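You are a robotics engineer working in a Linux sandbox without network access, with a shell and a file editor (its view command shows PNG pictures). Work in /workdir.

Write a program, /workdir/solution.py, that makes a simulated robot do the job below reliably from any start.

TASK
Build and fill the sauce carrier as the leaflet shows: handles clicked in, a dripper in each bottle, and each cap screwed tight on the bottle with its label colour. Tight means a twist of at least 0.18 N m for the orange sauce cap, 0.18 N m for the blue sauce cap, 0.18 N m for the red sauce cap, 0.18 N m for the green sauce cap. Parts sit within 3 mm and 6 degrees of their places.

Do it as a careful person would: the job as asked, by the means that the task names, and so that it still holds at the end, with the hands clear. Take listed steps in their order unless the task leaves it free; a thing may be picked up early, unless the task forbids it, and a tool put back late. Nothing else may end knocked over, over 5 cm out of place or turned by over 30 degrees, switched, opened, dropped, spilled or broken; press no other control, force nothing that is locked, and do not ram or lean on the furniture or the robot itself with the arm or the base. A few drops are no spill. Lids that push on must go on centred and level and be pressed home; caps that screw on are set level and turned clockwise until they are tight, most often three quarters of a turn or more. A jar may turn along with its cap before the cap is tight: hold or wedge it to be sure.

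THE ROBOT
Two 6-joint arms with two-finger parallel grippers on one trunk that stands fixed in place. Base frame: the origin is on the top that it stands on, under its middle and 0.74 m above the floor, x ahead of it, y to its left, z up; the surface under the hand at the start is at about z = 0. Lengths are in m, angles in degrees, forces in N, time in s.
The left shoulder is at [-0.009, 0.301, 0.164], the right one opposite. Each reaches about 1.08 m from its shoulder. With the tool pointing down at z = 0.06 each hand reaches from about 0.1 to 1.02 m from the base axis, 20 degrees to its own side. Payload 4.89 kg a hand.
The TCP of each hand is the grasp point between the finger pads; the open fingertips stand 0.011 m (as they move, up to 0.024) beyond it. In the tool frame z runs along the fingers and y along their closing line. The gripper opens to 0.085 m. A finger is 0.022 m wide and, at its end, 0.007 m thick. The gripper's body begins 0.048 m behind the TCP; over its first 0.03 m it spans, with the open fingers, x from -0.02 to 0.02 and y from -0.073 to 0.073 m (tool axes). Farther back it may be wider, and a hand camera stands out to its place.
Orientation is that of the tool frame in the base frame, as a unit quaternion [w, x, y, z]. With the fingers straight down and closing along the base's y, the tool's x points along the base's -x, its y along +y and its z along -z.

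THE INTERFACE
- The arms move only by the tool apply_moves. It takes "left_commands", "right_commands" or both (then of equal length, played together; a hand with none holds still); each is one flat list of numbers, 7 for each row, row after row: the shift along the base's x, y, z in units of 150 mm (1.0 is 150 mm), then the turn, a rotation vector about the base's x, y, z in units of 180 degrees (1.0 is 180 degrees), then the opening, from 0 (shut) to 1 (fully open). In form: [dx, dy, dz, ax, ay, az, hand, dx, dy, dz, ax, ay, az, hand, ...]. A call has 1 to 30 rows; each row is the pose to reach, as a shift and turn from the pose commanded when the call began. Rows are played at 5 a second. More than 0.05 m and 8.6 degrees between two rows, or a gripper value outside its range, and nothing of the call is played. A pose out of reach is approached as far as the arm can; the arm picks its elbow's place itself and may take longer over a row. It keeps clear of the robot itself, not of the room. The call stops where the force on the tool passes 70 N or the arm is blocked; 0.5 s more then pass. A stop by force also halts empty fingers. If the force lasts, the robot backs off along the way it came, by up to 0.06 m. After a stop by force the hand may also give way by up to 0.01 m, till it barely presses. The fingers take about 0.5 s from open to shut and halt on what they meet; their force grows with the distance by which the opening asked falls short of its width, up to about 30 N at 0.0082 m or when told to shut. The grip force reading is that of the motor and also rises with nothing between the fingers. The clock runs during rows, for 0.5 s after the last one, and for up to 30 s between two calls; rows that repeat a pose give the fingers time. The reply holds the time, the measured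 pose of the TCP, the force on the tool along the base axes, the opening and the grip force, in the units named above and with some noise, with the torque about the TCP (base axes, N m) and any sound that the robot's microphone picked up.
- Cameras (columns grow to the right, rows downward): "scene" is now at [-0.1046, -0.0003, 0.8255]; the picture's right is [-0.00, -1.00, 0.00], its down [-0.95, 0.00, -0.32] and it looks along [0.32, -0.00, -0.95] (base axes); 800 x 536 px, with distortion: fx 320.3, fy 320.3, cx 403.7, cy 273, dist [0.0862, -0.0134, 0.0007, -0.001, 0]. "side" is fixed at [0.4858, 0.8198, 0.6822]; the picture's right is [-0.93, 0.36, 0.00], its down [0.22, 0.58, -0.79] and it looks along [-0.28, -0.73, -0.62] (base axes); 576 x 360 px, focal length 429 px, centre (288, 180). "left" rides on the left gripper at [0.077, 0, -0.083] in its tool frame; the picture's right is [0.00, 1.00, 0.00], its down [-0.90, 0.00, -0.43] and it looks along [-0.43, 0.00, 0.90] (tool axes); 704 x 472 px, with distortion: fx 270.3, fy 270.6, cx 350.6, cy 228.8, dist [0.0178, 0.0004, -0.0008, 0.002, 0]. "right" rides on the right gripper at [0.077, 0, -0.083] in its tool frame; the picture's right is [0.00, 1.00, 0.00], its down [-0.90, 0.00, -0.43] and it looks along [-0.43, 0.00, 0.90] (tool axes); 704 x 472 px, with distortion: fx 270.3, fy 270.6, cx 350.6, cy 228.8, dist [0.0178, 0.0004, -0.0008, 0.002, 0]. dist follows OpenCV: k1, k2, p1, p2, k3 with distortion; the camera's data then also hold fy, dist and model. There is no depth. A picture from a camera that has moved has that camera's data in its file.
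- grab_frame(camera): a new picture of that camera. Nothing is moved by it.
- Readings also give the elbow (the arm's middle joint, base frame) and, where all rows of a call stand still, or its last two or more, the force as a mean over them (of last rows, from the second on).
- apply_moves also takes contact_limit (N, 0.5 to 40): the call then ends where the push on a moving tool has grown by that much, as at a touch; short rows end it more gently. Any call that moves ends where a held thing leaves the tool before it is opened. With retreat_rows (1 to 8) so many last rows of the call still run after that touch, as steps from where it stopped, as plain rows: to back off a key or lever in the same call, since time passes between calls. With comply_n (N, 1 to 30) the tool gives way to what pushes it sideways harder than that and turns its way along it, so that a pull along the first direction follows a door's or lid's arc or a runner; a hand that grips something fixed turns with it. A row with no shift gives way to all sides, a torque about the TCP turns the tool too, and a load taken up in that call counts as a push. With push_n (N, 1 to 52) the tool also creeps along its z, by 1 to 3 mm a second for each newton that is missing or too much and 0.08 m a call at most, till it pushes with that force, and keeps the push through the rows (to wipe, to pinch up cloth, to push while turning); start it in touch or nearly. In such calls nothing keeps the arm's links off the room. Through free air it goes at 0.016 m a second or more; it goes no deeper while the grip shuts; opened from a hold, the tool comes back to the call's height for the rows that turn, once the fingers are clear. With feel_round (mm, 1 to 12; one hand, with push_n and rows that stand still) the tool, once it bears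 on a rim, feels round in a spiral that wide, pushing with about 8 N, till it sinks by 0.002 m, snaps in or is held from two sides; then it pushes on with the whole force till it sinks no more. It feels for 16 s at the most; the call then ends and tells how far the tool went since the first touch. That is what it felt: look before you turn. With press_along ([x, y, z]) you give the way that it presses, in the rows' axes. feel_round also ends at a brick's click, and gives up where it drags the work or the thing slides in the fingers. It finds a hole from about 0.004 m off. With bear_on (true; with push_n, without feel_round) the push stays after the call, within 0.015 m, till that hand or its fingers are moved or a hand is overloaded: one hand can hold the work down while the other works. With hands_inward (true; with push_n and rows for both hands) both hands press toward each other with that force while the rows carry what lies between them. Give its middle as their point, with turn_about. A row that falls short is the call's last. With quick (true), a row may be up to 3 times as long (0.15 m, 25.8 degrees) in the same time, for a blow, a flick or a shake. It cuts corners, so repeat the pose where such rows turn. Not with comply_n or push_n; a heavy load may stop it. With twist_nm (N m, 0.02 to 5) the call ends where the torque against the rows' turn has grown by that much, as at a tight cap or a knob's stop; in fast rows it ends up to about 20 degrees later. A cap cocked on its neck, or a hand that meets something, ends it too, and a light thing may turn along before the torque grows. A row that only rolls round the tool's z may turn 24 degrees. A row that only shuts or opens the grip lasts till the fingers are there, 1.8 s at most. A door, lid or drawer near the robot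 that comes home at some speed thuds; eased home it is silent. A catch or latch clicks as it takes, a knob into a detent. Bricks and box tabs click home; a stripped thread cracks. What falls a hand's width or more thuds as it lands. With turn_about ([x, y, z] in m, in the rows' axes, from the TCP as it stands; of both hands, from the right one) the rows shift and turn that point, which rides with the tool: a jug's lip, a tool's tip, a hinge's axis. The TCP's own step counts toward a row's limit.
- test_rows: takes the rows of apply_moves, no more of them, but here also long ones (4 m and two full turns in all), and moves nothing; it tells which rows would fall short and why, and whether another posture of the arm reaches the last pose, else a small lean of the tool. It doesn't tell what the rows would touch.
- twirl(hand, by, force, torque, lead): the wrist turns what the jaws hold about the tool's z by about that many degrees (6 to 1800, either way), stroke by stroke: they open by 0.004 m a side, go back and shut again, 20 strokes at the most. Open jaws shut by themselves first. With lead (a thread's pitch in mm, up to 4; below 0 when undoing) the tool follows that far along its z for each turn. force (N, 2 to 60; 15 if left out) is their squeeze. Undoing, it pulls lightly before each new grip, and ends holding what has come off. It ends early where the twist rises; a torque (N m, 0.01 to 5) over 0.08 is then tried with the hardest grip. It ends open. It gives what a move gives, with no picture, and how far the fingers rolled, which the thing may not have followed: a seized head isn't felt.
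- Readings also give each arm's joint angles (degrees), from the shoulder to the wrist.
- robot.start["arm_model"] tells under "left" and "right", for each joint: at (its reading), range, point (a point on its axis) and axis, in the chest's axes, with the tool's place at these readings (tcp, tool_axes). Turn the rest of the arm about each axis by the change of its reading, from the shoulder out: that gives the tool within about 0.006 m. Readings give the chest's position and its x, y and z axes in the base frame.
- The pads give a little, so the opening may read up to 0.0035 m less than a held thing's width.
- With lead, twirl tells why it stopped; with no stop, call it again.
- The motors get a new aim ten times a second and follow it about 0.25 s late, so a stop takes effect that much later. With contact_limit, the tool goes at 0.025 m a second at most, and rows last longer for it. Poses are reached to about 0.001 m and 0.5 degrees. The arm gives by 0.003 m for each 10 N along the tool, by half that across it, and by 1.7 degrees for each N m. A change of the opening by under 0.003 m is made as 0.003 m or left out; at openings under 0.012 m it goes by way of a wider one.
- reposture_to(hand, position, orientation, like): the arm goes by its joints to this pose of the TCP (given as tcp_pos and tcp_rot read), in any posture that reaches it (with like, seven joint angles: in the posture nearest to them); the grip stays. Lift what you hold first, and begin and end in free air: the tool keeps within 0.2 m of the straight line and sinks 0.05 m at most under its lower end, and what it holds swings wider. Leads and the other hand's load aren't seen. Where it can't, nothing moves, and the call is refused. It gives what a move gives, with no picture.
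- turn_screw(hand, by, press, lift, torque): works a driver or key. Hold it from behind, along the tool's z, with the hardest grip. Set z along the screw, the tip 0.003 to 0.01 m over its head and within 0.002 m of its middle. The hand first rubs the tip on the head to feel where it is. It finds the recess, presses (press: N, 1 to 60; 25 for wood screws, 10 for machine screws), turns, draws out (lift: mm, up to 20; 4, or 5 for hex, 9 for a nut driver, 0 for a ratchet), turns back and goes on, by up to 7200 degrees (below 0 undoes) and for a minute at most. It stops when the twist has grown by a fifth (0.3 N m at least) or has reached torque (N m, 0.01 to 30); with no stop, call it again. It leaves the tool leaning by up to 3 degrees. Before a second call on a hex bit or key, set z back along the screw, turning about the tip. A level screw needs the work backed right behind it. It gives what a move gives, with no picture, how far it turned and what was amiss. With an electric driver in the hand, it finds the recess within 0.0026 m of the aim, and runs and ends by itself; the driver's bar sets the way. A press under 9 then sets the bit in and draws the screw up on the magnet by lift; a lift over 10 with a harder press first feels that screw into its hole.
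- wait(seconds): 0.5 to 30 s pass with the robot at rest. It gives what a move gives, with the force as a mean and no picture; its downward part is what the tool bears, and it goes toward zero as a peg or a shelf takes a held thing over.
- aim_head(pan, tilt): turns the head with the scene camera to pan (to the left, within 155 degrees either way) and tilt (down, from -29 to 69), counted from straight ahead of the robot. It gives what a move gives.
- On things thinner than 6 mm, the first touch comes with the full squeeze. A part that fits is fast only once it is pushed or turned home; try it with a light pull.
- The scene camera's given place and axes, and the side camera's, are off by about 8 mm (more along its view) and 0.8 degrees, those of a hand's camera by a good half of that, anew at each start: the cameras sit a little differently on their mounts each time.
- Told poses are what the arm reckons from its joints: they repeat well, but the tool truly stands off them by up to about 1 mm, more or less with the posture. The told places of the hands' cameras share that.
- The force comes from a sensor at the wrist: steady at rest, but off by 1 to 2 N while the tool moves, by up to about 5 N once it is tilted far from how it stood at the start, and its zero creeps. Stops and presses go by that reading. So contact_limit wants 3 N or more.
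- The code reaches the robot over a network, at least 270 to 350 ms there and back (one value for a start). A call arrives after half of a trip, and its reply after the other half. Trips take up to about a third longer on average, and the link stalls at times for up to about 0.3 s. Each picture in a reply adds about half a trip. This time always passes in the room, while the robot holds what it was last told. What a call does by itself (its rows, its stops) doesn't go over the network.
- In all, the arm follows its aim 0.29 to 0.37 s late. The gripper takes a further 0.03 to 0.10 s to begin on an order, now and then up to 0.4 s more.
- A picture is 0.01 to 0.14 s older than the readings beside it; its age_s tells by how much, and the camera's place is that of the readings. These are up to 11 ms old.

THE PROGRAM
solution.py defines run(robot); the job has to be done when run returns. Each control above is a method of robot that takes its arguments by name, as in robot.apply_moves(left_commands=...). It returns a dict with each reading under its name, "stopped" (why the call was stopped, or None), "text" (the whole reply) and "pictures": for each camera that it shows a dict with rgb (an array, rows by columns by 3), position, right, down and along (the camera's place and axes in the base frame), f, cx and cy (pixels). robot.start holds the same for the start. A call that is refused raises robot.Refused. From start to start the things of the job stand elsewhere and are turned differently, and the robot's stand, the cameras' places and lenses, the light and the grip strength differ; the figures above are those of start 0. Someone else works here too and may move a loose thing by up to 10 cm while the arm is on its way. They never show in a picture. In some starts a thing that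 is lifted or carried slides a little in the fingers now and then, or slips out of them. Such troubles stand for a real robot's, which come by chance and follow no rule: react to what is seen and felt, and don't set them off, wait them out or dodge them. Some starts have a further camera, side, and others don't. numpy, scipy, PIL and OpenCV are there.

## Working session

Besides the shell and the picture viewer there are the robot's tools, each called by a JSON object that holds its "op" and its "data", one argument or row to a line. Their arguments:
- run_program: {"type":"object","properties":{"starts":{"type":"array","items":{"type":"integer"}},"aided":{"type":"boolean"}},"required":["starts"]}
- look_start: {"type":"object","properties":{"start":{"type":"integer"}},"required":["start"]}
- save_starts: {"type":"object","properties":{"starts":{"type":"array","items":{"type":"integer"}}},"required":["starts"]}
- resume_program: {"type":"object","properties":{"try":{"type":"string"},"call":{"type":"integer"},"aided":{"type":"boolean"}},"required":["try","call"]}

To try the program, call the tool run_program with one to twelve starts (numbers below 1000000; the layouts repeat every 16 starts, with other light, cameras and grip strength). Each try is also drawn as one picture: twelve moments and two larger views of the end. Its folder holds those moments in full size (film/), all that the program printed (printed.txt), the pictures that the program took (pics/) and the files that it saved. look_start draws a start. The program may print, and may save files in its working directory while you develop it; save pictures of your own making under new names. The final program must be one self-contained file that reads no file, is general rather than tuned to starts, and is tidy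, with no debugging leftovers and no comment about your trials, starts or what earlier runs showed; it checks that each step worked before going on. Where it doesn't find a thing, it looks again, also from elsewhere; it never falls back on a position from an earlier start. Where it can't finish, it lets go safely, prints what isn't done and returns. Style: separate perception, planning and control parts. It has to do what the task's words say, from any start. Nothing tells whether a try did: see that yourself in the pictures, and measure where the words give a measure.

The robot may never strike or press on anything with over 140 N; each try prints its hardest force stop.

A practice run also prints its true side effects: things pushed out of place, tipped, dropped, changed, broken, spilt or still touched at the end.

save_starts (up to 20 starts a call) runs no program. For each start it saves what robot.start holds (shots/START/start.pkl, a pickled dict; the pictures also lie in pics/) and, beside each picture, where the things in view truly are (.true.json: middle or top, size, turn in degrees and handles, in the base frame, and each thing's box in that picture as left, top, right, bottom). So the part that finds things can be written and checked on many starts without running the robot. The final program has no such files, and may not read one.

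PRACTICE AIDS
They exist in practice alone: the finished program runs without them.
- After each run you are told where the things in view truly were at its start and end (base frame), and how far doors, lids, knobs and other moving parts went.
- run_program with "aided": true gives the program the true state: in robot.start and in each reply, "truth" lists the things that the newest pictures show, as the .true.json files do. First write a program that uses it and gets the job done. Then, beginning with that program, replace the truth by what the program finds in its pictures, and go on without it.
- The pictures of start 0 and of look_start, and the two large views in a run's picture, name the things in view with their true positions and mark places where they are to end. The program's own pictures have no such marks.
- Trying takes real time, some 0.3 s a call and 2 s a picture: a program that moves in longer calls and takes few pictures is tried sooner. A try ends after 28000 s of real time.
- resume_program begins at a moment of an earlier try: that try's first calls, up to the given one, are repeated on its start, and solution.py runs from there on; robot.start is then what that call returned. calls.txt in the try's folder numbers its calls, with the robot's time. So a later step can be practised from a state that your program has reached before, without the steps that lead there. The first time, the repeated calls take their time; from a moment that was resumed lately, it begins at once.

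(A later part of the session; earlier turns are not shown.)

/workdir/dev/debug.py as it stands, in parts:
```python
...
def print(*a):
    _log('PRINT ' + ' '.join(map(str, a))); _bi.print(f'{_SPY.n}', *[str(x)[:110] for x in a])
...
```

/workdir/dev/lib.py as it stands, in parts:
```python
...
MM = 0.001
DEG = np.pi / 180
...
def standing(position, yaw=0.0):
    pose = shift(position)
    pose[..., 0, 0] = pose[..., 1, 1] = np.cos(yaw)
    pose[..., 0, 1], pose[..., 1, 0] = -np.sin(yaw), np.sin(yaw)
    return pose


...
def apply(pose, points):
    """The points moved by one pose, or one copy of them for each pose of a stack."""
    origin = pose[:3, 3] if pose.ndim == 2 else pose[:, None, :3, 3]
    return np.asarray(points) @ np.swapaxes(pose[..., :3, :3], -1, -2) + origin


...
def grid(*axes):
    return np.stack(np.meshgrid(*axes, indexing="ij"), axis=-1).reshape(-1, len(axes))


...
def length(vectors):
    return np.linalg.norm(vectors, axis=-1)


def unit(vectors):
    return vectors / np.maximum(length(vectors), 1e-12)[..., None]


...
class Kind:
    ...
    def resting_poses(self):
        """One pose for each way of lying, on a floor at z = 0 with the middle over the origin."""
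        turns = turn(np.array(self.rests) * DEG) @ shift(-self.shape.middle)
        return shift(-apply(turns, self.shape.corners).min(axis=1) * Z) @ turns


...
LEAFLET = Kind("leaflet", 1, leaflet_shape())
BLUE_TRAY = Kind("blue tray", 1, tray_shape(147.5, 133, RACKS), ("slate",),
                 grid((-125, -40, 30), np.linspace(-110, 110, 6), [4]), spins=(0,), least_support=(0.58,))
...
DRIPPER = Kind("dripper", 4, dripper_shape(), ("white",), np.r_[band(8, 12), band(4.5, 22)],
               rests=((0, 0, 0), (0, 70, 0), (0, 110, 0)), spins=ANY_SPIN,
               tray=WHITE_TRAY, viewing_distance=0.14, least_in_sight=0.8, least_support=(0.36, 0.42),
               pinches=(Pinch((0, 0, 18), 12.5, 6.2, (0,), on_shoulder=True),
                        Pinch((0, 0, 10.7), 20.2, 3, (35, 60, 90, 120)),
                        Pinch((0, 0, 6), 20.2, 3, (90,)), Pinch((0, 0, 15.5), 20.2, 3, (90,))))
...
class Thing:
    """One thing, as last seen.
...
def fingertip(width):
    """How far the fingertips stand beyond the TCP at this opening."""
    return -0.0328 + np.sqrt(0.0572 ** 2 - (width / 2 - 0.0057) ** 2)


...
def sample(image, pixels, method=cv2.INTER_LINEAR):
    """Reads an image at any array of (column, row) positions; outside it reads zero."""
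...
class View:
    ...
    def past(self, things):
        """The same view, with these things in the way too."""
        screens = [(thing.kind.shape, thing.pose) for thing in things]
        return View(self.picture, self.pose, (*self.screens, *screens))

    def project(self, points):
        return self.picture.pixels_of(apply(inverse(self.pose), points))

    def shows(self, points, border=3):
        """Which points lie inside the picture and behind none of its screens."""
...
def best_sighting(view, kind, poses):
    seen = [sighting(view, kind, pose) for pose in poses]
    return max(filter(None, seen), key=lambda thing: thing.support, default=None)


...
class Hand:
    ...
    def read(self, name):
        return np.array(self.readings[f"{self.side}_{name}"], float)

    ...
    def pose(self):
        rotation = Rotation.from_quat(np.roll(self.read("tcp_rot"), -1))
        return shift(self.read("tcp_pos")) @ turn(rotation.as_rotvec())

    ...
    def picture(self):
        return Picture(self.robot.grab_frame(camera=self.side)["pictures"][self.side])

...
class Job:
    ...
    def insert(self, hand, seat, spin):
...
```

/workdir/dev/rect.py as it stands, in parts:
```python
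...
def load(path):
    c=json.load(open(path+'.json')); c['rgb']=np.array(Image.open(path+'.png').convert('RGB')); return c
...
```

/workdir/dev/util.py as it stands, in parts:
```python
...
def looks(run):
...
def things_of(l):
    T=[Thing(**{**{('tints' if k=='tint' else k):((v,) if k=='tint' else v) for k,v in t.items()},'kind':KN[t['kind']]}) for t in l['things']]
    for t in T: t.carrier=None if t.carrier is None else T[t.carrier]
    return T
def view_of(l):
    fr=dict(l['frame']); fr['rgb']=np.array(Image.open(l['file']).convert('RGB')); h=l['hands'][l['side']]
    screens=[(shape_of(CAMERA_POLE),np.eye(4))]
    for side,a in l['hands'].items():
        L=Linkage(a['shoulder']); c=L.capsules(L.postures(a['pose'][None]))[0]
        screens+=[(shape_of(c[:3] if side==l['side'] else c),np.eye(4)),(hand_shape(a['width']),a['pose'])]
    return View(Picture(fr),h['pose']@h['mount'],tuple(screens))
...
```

View /workdir/pics/a.png

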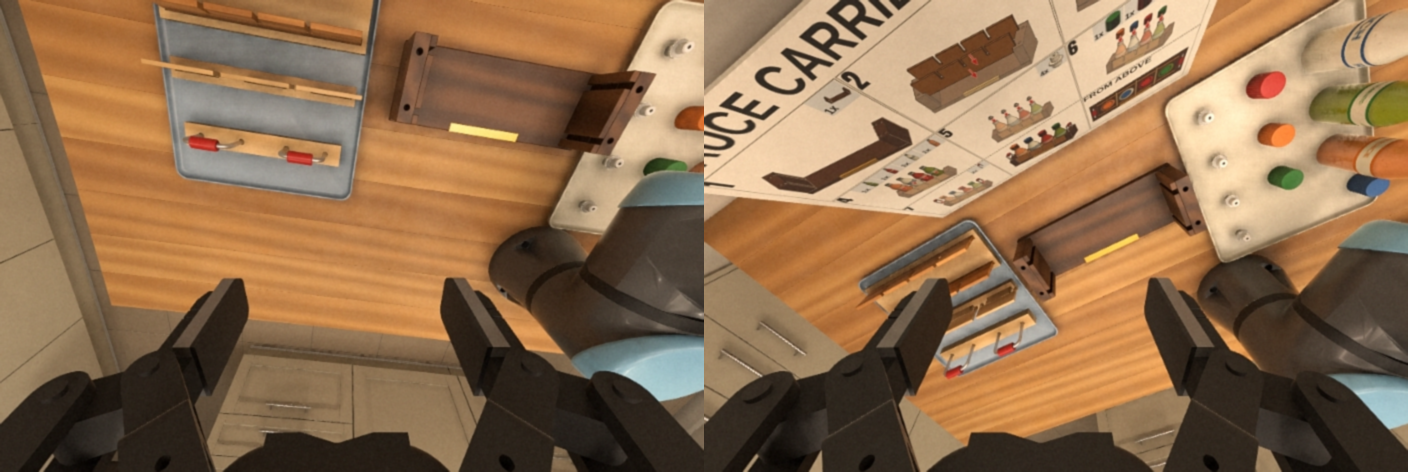

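```bash
cd /workdir; sed -n 96,252p src/d_vision.py
```

```text
    @cached_property
    def colour_masks(self):
        hue, saturation, value = cv2.split(cv2.cvtColor(self.rgb, cv2.COLOR_RGB2HSV))
        value /= np.percentile(value[::4, ::4], 70)
        return {name: ((hue - h0) % 360 <= h1 - h0) & (s0 <= saturation) & (saturation <= s1)
                & (v0 <= value) & (value <= v1)
                for name, ((h0, h1), (s0, s1), (v0, v1)) in COLOUR_RANGES.items()}

    def has_colour(self, colours, pixels):
        mask = np.any([self.colour_masks[colour] for colour in colours], axis=0)
        return sample(mask.astype(np.uint8), pixels, cv2.INTER_NEAREST) > 0


@dataclass
class View:
    """A picture, its camera's pose, and the (shape, pose) pairs known to be in the way."""
    picture: Picture
    pose: np.ndarray
    screens: tuple = ()

    @property
    def eye(self):
        return self.pose[:3, 3]

    def past(self, things):
        """The same view, with these things in the way too."""
        screens = [(thing.kind.shape, thing.pose) for thing in things]
        return View(self.picture, self.pose, (*self.screens, *screens))

    def project(self, points):
        return self.picture.pixels_of(apply(inverse(self.pose), points))

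    def shows(self, points, border=3):
        """Which points lie inside the picture and behind none of its screens."""
        pixels = self.project(points)
        seen = np.all((pixels >= border) & (pixels < self.picture.size - border), axis=-1)
        seen &= (points - self.eye) @ self.pose[:3, 2] > 0.02
        short_of_points = points + 2.5 * MM * unit(self.eye - points)
        for shape, pose in self.screens:
            back = inverse(pose)
            seen[seen] = ~shape.hides(apply(back, self.eye), apply(back, short_of_points[seen]), MM)
        return seen

    @cached_property
    def open_pixels(self):
        """A map of the pixels that no screen covers, for quick tests. Flat screens don't count."""
        mask = np.ones(self.picture.size[::-1], np.uint8)
        for shape, pose in self.screens:
            for corners in (apply(pose, solid.corners) for solid in shape.solids):
                if corners[:, 2].max() > 0.025 and ((corners - self.eye) @ self.pose[:3, 2]).max() > 0:
                    pixels = np.clip(self.project(corners), -2e4, 2e4).astype(np.int32)
                    cv2.fillConvexPoly(mask, cv2.convexHull(pixels), 0)
        return mask

    def share(self, values, pixels, least=0.6):
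        """The mean of each row's values at open pixels; it fades as fewer than `least` are open."""
        seen = sample(self.open_pixels, pixels, cv2.INTER_NEAREST)
        return (values * seen).mean(axis=-1) / np.maximum(seen.mean(axis=-1), least)


class EdgeMatch:
    """The edges that one view shows near the outline of one shape."""

    STEP = 0.5

    def __init__(self, view, shape, pose, spread_px):
        points, tangents = shape.outline(apply(inverse(pose), view.eye))
        seen = view.shows(apply(pose, points))
        self.picture, self.points, self.spread = view.picture, points[seen], spread_px
        self.in_sight = seen.mean()
        self.pixels = view.project(apply(pose, self.points))
        along = view.project(apply(pose, self.points + tangents[seen] * shape.spacing)) - self.pixels
        self.weights = np.minimum(length(along) / 3, 1)
        self.normals = unit(along[:, ::-1] * [-1, 1])
        reach = np.ceil(2.5 * spread_px) + 1
        steps = np.arange(-reach, reach + self.STEP, self.STEP)
        probes = self.pixels[:, None] + steps[:, None] * self.normals[:, None]
        across, beside = view.picture.edge_strength(probes, self.normals[:, None])
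        before, here, after = across[:, :-2], across[:, 1:-1], across[:, 2:]
        peak = (here > before) & (here >= after) & (here > 2 * beside[:, 1:-1])
        bend = np.where(peak, before - 2 * here + after, -1)
        self.offsets = steps[1:-1] + peak * self.STEP * 0.5 * (before - after) / bend
        self.trust = trust_in(peak * here / sample(view.picture.level, self.pixels)[:, None])

    def moved(self, pose_in_camera):
        """How far each outline point moves across its edge if the shape has this pose."""
        pixels = self.picture.pixels_of(apply(pose_in_camera, self.points))
        return np.sum((pixels - self.pixels) * self.normals, axis=1)

    def pull(self, moved=0.0):
        """For each point: how far the likely edge lies off, and how well it is supported."""
        gaps = self.offsets - np.reshape(moved, (-1, 1))
        likelihood = self.trust * np.exp(-0.5 * (gaps / self.spread) ** 2)
        sharp = likelihood ** 2
        return (sharp * gaps).sum(axis=1) / (sharp.sum(axis=1) + 1e-12), likelihood.max(axis=1)

    @property
    def mean_support(self):
        return self.weights @ self.pull()[1] / (self.weights.sum() + 1)

    @property
    def support(self):
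        return support_of([self])


def support_of(matches):
    """The share of the outlines in sight that lies on edges, in the direction where it is least."""
    whole, backed = np.eye(2), np.zeros((2, 2))
    for match in matches:
        weighted = match.normals.T * match.weights
        whole += weighted @ match.normals
        backed += weighted * match.pull()[1] @ match.normals
    return np.linalg.eigvals(np.linalg.solve(whole, backed)).real.min()


def fit_edges(pairs, poses_in_camera, sigmas, spreads_px=(4, 2, 1.2, 0.8)):
    """Finds the parameters that lay the shapes' outlines onto the edges in their views.

    `pairs` lists (view, shape); `poses_in_camera(parameters)` gives a pose for each pair;
    `sigmas` tells how far each parameter is expected to stray from zero.
    """
    sigmas = np.asarray(sigmas, float)
    free = np.diag(sigmas)[sigmas > 0]
    state = np.zeros(len(free))
    for spread in spreads_px:
        matches = [EdgeMatch(view, shape, view.pose @ pose, spread)
                   for (view, shape), pose in zip(pairs, poses_in_camera(state @ free))]
        probes = [poses_in_camera(state @ free + 0.01 * direction) for direction in free]
        slopes = [np.stack([match.moved(probe[index]) / 0.01 for probe in probes], axis=1)
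                  for index, match in enumerate(matches)]
        step = np.zeros(len(free))
        for _ in range(6):
            normal, gradient = np.eye(len(free)), -(state + step)
            for match, slope in zip(matches, slopes):
                gaps, support = match.pull(slope @ step)
                weights = match.weights * support / (support + 0.3)
                normal += slope.T @ (slope * weights[:, None])
                gradient += slope.T @ (gaps * weights)
            step += np.linalg.solve(normal, gradient)
        state += step
    return state @ free


def measure_mount(pictures):
    """Finds where a hand's camera sits on the tool, from the open fingers in its pictures."""
    offsets = grid(np.arange(-12, 12.1, 1.2), np.arange(-12, 12.1, 1.2), np.arange(-24, 24.1, 2))
    mounts = NOMINAL_MOUNT @ shift(offsets * MM)
    sketch = OPEN_FINGERS.points[::2], OPEN_FINGERS.tangents[::2]
    support = sum(picture.rough_support(*sketch, inverse(mounts))[0].mean(axis=1) for picture in pictures)
    pairs = [(View(picture, np.eye(4)), OPEN_FINGERS) for picture in pictures]
    fits = []
    for rough in mounts[np.argsort(-support)[:5]]:
        step = fit_edges(pairs, lambda step: [inverse(nudged(rough, step))] * len(pairs),
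                         [2 * MM] * 3 + [0.5 * DEG] * 3)
        fits.append(nudged(rough, step))
    return max(fits, key=lambda fit: sum(EdgeMatch(*pair, inverse(fit), 1).mean_support for pair in pairs))
```

```bash
cd /workdir; cat > dev/t_col.py <<'EOF'
import sys; sys.path.insert(0,'/workdir/dev')
from util import *
import os
out=[]
for d in sorted(glob.glob('/workdir/runs/0[12]*_start*/looks.pkl')):
    run=d.split('/')[-2]
    if int(run[:3])<16 or run[:3]=='018': continue
    L=[l for l in looks(run) if l['file']]
    first=next((i for i,l in enumerate(L) if any(t['state']!='loose' for t in l['things'])),len(L)-1)
    ref=L[min(first,len(L)-1)-1]
    try: T=things_of(ref)
    except Exception as e: print(run,e); continue
    if run=='020_start34': T.append(Thing(BLUE_TRAY,standing([.285,.9,0],0)))
    for l in L[:min(first,12)]:
        v=view_of(l); h=l['hands'][l['side']]; rec=dict(run=run,side=l['side'],n=l['n'],w=h['width'],items=[])
        rec['p70']=np.percentile(v.picture.rgb.max(axis=2)[::4,::4],70)
        gap,tip=h['width']/2,fingertip(h['width'])
        pts=grid(np.linspace(-8,8,5)*MM,[gap,-gap],tip-np.linspace(4,32,8)*MM)
        rec['pad']=sample(v.picture.rgb,v.project(apply(h['pose'],pts)))
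        small=cv2.resize(v.picture.rgb,None,fx=.125,fy=.125,interpolation=cv2.INTER_AREA); rec['small']=small.astype(np.float16)
        for t in T:
            if t.kind is LEAFLET or length(t.middle-v.eye)>t.kind.sight: continue
            sk=apply(t.pose,t.kind.skin*MM); s=v.past([o for o in T if o is not t]).shows(sk)
            if s.mean()<.6: continue
            rec['items'].append((t.kind.name,t.sauce,sample(v.picture.rgb,v.project(sk[s]))))
        out.append(rec)
pickle.dump(out,open('/workdir/dev/colours.pkl','wb')); print(len(out))
EOF
time python dev/t_col.py
cat > /tmp/b.py <<'EOF'
import pickle,numpy as np,collections
np.set_printoptions(precision=2,suppress=True,linewidth=200)
D=pickle.load(open('/workdir/dev/colours.pkl','rb'))
G=collections.defaultdict(list)
for r in D: G[r['run'],r['side']].append(r)
t=lambda x: np.median(-np.diff(np.log(x+1),axis=1),axis=0)
for k,R in G.items():
    if k[1]!='left': continue
    f=lambda n:(lambda a:np.median(a,0) if a else None)([t(x) for r in R for kn,s,x in r['items'] if kn==n])
    P=np.array([t(r['pad']) for r in R if r['w']>.08])
    K=np.array([t(r['small'][55:58,40:48].reshape(-1,3).astype(float)) for r in R if r['w']>.08])
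    print(k[0][4:],'pad',np.median(P,0),P.std(0),'knuckle',np.median(K,0),'blue',f('blue tray'),'white',f('white tray'))
EOF
python /tmp/b.py
```

```text
347
start1 pad [0.17 0.2 ] [0.01 0.  ] knuckle [0.15 0.16] blue [-0.04 -0.03] white None
start10 pad [0.17 0.18] [0.03 0.03] knuckle [0.14 0.17] blue [-0.04 -0.05] white [0.05 0.1 ]
start11 pad [0.19 0.16] [0. 0.] knuckle [0.16 0.12] blue [-0.05 -0.09] white None
start12 pad [0.17 0.19] [0.02 0.03] knuckle [0.14 0.15] blue [-0.06 -0.06] white [0.05 0.1 ]
start13 pad [0.21 0.18] [0.03 0.04] knuckle [0.14 0.16] blue [-0.01 -0.06] white [0.   0.06]
start14 pad [0.13 0.1 ] [0. 0.] knuckle [0.07 0.06] blue [-0.1  -0.13] white None
start15 pad [0.13 0.2 ] [0.01 0.02] knuckle [0.08 0.16] blue [-0.08 -0.04] white None
start3 pad [0.16 0.2 ] [0.01 0.01] knuckle [0.14 0.18] blue [-0.08 -0.05] white [0.04 0.12]
start5 pad [0.14 0.13] [0.02 0.03] knuckle [0.1  0.13] blue [-0.05 -0.06] white None
start7 pad [0.14 0.14] [0. 0.] knuckle [0.08 0.15] blue [-0.08 -0.07] white None
start8 pad [0.12 0.17] [0. 0.] knuckle [0.08 0.13] blue [-0.1  -0.08] white None
start0 pad [0.17 0.19] [0.05 0.06] knuckle [0.09 0.12] blue [-0.08 -0.06] white None
start11 pad [0.19 0.16] [0.04 0.05] knuckle [0.16 0.12] blue [-0.05 -0.09] white [0.06 0.09]
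start15 pad [0.15 0.23] [0. 0.] knuckle [0.1  0.22] blue [-0.07 -0.03] white None
start2 pad [0.15 0.21] [0.04 0.05] knuckle [0.14 0.22] blue [-0.08 -0.04] white [0.05 0.14]
start4 pad [0.3  0.24] [0.02 0.01] knuckle [0.23 0.17] blue [ 0.05 -0.02] white None
start5 pad [0.17 0.15] [0.01 0.01] knuckle [0.1  0.16] blue [-0.05 -0.07] white [0.05 0.09]
start6 pad [0.16 0.16] [0.03 0.04] knuckle [0.14 0.15] blue [-0.07 -0.06] white [0.07 0.11]
start9 pad [0.21 0.28] [0.01 0.02] knuckle [0.17 0.29] blue [-0.05 -0.01] white [0.04 0.14]
start16 pad [0.12 0.07] [0.01 0.  ] knuckle [0.08 0.02] blue [-0.12 -0.15] white None
start18 pad [0.15 0.18] [0.04 0.04] knuckle [0.09 0.18] blue [-0.06 -0.05] white [0.03 0.11]
start21 pad [0.16 0.2 ] [0.01 0.  ] knuckle [0.13 0.18] blue [-0.04 -0.02] white None
start22 pad [0.24 0.29] [0.02 0.01] knuckle [0.18 0.24] blue [-0.03 -0.01] white [0.09 0.16]
start23 pad [0.19 0.19] [0.03 0.04] knuckle [0.14 0.17] blue [-0.06 -0.06] white [0.06 0.12]
start24 pad [0.17 0.19] [0.02 0.03] knuckle [0.13 0.18] blue [-0.06 -0.05] white [0.05 0.09]
start25 pad [0.21 0.23] [0.01 0.02] knuckle [0.12 0.15] blue [-0.05 -0.06] white [0.05 0.1 ]
start26 pad [0.15 0.17] [0.03 0.03] knuckle [0.05 0.11] blue [-0.1  -0.08] white [0.02 0.08]
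start28 pad [0.12 0.13] [0.01 0.02] knuckle [0.08 0.09] blue [-0.09 -0.09] white [0.01 0.05]
start29 pad [0.12 0.18] [0.01 0.03] knuckle [0.07 0.13] blue [-0.1  -0.06] white [0.01 0.09]
start31 pad [0.12 0.21] [0. 0.] knuckle [0.08 0.18] blue [-0.09 -0.05] white None
start36 pad [0.21 0.23] [0. 0.] knuckle [0.16 0.16] blue [-0.04 -0.03] white None
start0 pad [0.13 0.16] [0.03 0.02] knuckle [0.07 0.12] blue [-0.07 -0.05] white [0.03 0.1 ]
start17 pad [0.15 0.18] [0. 0.] knuckle [0.08 0.19] blue [-0.05 -0.03] white None
start18 pad [0.15 0.2 ] [0.03 0.03] knuckle [0.14 0.17] blue [-0.07 -0.05] white [0.03 0.11]
start21 pad [0.16 0.19] [0.01 0.  ] knuckle [0.13 0.18] blue [-0.05 -0.03] white None
start22 pad [0.24 0.29] [0.02 0.01] knuckle [0.18 0.24] blue [-0.02 -0.01] white [0.09 0.16]
start29 pad [0.12 0.17] [0.01 0.02] knuckle [0.07 0.14] blue [-0.11 -0.06] white [0.01 0.09]
start30 pad [0.15 0.17] [0.01 0.  ] knuckle [0.09 0.14] blue [-0.06 -0.06] white [0.04 0.1 ]
start34 pad [0.29 0.35] [0.02 0.03] knuckle [0.22 0.27] blue [0.02 0.04] white [0.13 0.21]
start36 pad [0.21 0.23] [0. 0.] knuckle [0.16 0.16] blue [-0.04 -0.03] white None
start67 pad [0.13 0.15] [0. 0.] knuckle [0.07 0.16] blue [-0.08 -0.06] white None
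real	1m3.383s
user	1m2.183s
sys	0m0.562s
```

```bash
cd /workdir; cat > /tmp/c.py <<'EOF'
import re,glob,numpy as np
R=[]
for f in sorted(glob.glob('/workdir/runs/0[12]*_start*/log.txt')):
    if int(f.split('/')[-2][:3])<17: continue
    L=open(f).read().split('\n')
    for i,l in enumerate(L):
        if re.search(r' w12\.[0-9] ',l) and re.search(r' w1[56]\.[0-9] ',L[i-1]):
            F=lambda s: float(re.search(r'F\[([^\]]*)\]',s).group(1).split()[2])
            z=lambda s: float(re.search(r' p\[([^\]]*)\]',s).group(1).split()[2])
            t=[re.search(r'tilt(\d+)',x) for x in L[i:i+12] if 'inhand' in x]
            R.append((F(L[i-1]),F(l),z(L[i-1]),z(l),int(t[0].group(1)) if t and t[0] else -1))
R=np.array(R); print(len(R))
for lo,hi in ((-2,1),(1,2),(2,3),(3,4),(4,9)):
    s=R[(R[:,0]>=lo)&(R[:,0]<hi)]; print(lo,hi,len(s),'Fafter',np.percentile(s[:,1],[0,50,100]) if len(s) else '', 'tilts',np.bincount(s[s[:,4]>=0,4].astype(int)))
EOF
python /tmp/c.py; grep -h "inhand dripper" runs/016_start*/log.txt | grep -o "tilt[0-9]*" | sort | uniq -c; sed -n 531p runs/020_start18/calls.txt | cut -c1-300; sed -n 532p runs/020_start18/calls.txt | cut -c1-300
```

```text
70
-2 1 1 Fafter [0.9 0.9 0.9] tilts [1]
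1 2 8 Fafter [3.8 4.8 5.2] tilts [5 3]
2 3 29 Fafter [2.7 5.2 6.5] tilts [21  8]
3 4 29 Fafter [0.4 5.5 7.8] tilts [22  6]
4 9 3 Fafter [5.9 7.1 7.5] tilts [1 2]
     22 tilt0
     11 tilt1
      8 tilt2
      5 tilt3
      3 tilt4
      1 tilt5
531 1064.2 s apply_moves
532 1065.8 s apply_moves
```

```bash
cd /workdir; grep -n "upright\|0\.99" src/*.py | cut -c1-170; sed -n 1,95p src/b_geometry.py | grep -n "^def \|\"\"\"" 
```

```text
src/b_geometry.py:222:        shape, along_y = copy.copy(self), np.abs(self.tangents[:, 1]) > 0.99
src/c_kit.py:98:    the sauces apart. `rests` are the turns (degrees) from upright in which it can lie, rising, and
src/c_kit.py:101:    counts as seen with `least_in_sight` of its outline in sight, and `least_support` (upright, lying) of that on edges.
src/c_kit.py:210:    def upright(self):
src/c_kit.py:211:        return self.pose[2, 2] > 0.99
src/e_finding.py:43:    on_end = abs(rest[2, 2]) > 0.99
src/e_finding.py:84:    lying = bool(abs(pose[2, 2]) < 0.99)
src/e_finding.py:110:    turns = not (things[0].kind.is_round and things[0].upright)
src/f_arm.py:37:        """The upper arm's angle from upright, and the elbow's bend."""
src/g_plans.py:177:        for yaw in np.arange(1 if rests[0][2, 2] > 0.99 else 8) * 45 * DEG:
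src/h_hand.py:197:        """Turns the upright tool to this spin, keeping it at the point, or over it while it pushes."""
src/h_hand.py:201:            upright = standing(np.r_[point[:2], height], yaw_of(self.pose @ TOOL_DOWN)) @ TOOL_DOWN
src/h_hand.py:203:            self.send([difference(pose, self.pose) for pose in upright @ turn(np.outer(angles, -Z))], **options)
5:def shift(vector):
6:    """A pose that only shifts. Like the next few functions, it also works on stacks."""
12:def turn(rotation_vector):
18:def standing(position, yaw=0.0):
25:def inverse(pose):
32:def apply(pose, points):
33:    """The points moved by one pose, or one copy of them for each pose of a stack."""
38:def raised(pose, height):
42:def backed_off(pose, distance):
43:    """The pose drawn back along its own z."""
47:def grid(*axes):
51:def nudged(pose, step):
52:    """The pose shifted by step[:3] and turned about its origin by step[3:], in outer axes."""
58:def difference(pose, other):
59:    """The step that nudges `other` into `pose`."""
64:def yaw_of(pose):
68:def wrapped(angle):
72:def length(vectors):
76:def unit(vectors):
80:def circle(count):
86:    """A convex body with flat faces: all points p with normals @ p <= offsets."""
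```

```bash
cd /workdir; cat > /tmp/d.py <<'EOF'
import sys; sys.path.insert(0,'/workdir/dev')
from util import *
def depth(view,pose,H=0.022,r=4*MM):
    facing=unit(view.eye-apply(pose,H/2*Z))@pose[:3,2]
    c=apply(pose,H*(facing>0)*Z)
    across=unit(np.cross(pose[:3,2],view.eye-c)); up=unit(np.cross(across,view.eye-c))
    cs=c+grid(*[np.array([-1,-.5,0,.5,1])*MM]*2)@[across,up]
    lv=lambda p: sample(view.picture.rgb,view.project(p)).mean(axis=-1)
    return facing,(1-lv(cs)/np.minimum(lv(cs+r*across),lv(cs-r*across))).max()
for run in ('020_start36','019_start36','017_start4'):
  for l in looks(run):
    tr=[t for t in l['truth'] or [] if 'dripper' in t['name'] and 30<t.get('tilt',0)<150 and t['centre'][2]<.02]
    if not tr or not l['file']: continue
    v=view_of(l); c=np.array(tr[0]['centre']); d=length(c-v.eye)
    T=[t for t in things_of(l) if t.kind is not DRIPPER]; v=v.past(T)
    if d>0.31 or not v.shows(c[None])[0]: continue
    out=[]
    for rest in DRIPPER.resting_poses[1:]:
        fl=0.004*(c[2]>0.012)
        s=best_sighting(v,DRIPPER,[standing([c[0],c[1],fl],y*DEG)@rest for y in range(0,360,15)])
        if s: out.append(f"up{s.pose[2,2]:+.2f} az{np.arctan2(s.pose[1,2],s.pose[0,2])/DEG:.0f} s{s.support:.2f} f%.2f dark%.2f"%depth(v,s.pose))
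    print(run[4:],l['n'],tr[0]['tilt'],f'{d:.2f}',out)
EOF
python /tmp/d.py 2>&1 | grep -v "\[\]" | head -40
```

```text
start36 34 108 0.29 ['up-0.34 az-104 s0.43 f-0.88 dark-0.24']
start36 668 108 0.18 ['up+0.34 az91 s0.46 f0.23 dark0.03', 'up-0.34 az89 s0.50 f-0.44 dark-0.00']
start36 677 108 0.17 ['up+0.34 az91 s0.42 f0.24 dark0.05', 'up-0.34 az89 s0.51 f-0.43 dark-0.01']
start36 744 108 0.19 ['up+0.34 az-91 s0.48 f0.89 dark-0.01', 'up-0.34 az88 s0.50 f-0.89 dark-0.01']
start36 748 108 0.19 ['up+0.34 az-91 s0.46 f0.99 dark0.01', 'up-0.34 az81 s0.68 f-0.98 dark0.00']
start36 768 68 0.20 ['up-0.34 az149 s0.45 f-0.35 dark0.35']
start36 33 108 0.29 ['up+0.34 az-90 s0.44 f-0.39 dark0.16']
start36 277 108 0.20 ['up+0.34 az103 s0.45 f0.05 dark-0.05', 'up-0.34 az90 s0.45 f-0.62 dark-0.00']
start36 285 109 0.19 ['up-0.34 az90 s0.47 f-0.65 dark0.00']
start36 295 109 0.23 ['up-0.34 az90 s0.47 f-0.68 dark0.01']
start36 303 109 0.22 ['up-0.34 az90 s0.46 f-0.69 dark0.00']
start4 264 109 0.18 ['up+0.34 az92 s0.45 f0.27 dark0.06', 'up-0.34 az89 s0.56 f-0.41 dark0.00']
start4 276 110 0.17 ['up-0.34 az89 s0.50 f-0.41 dark0.02']
```

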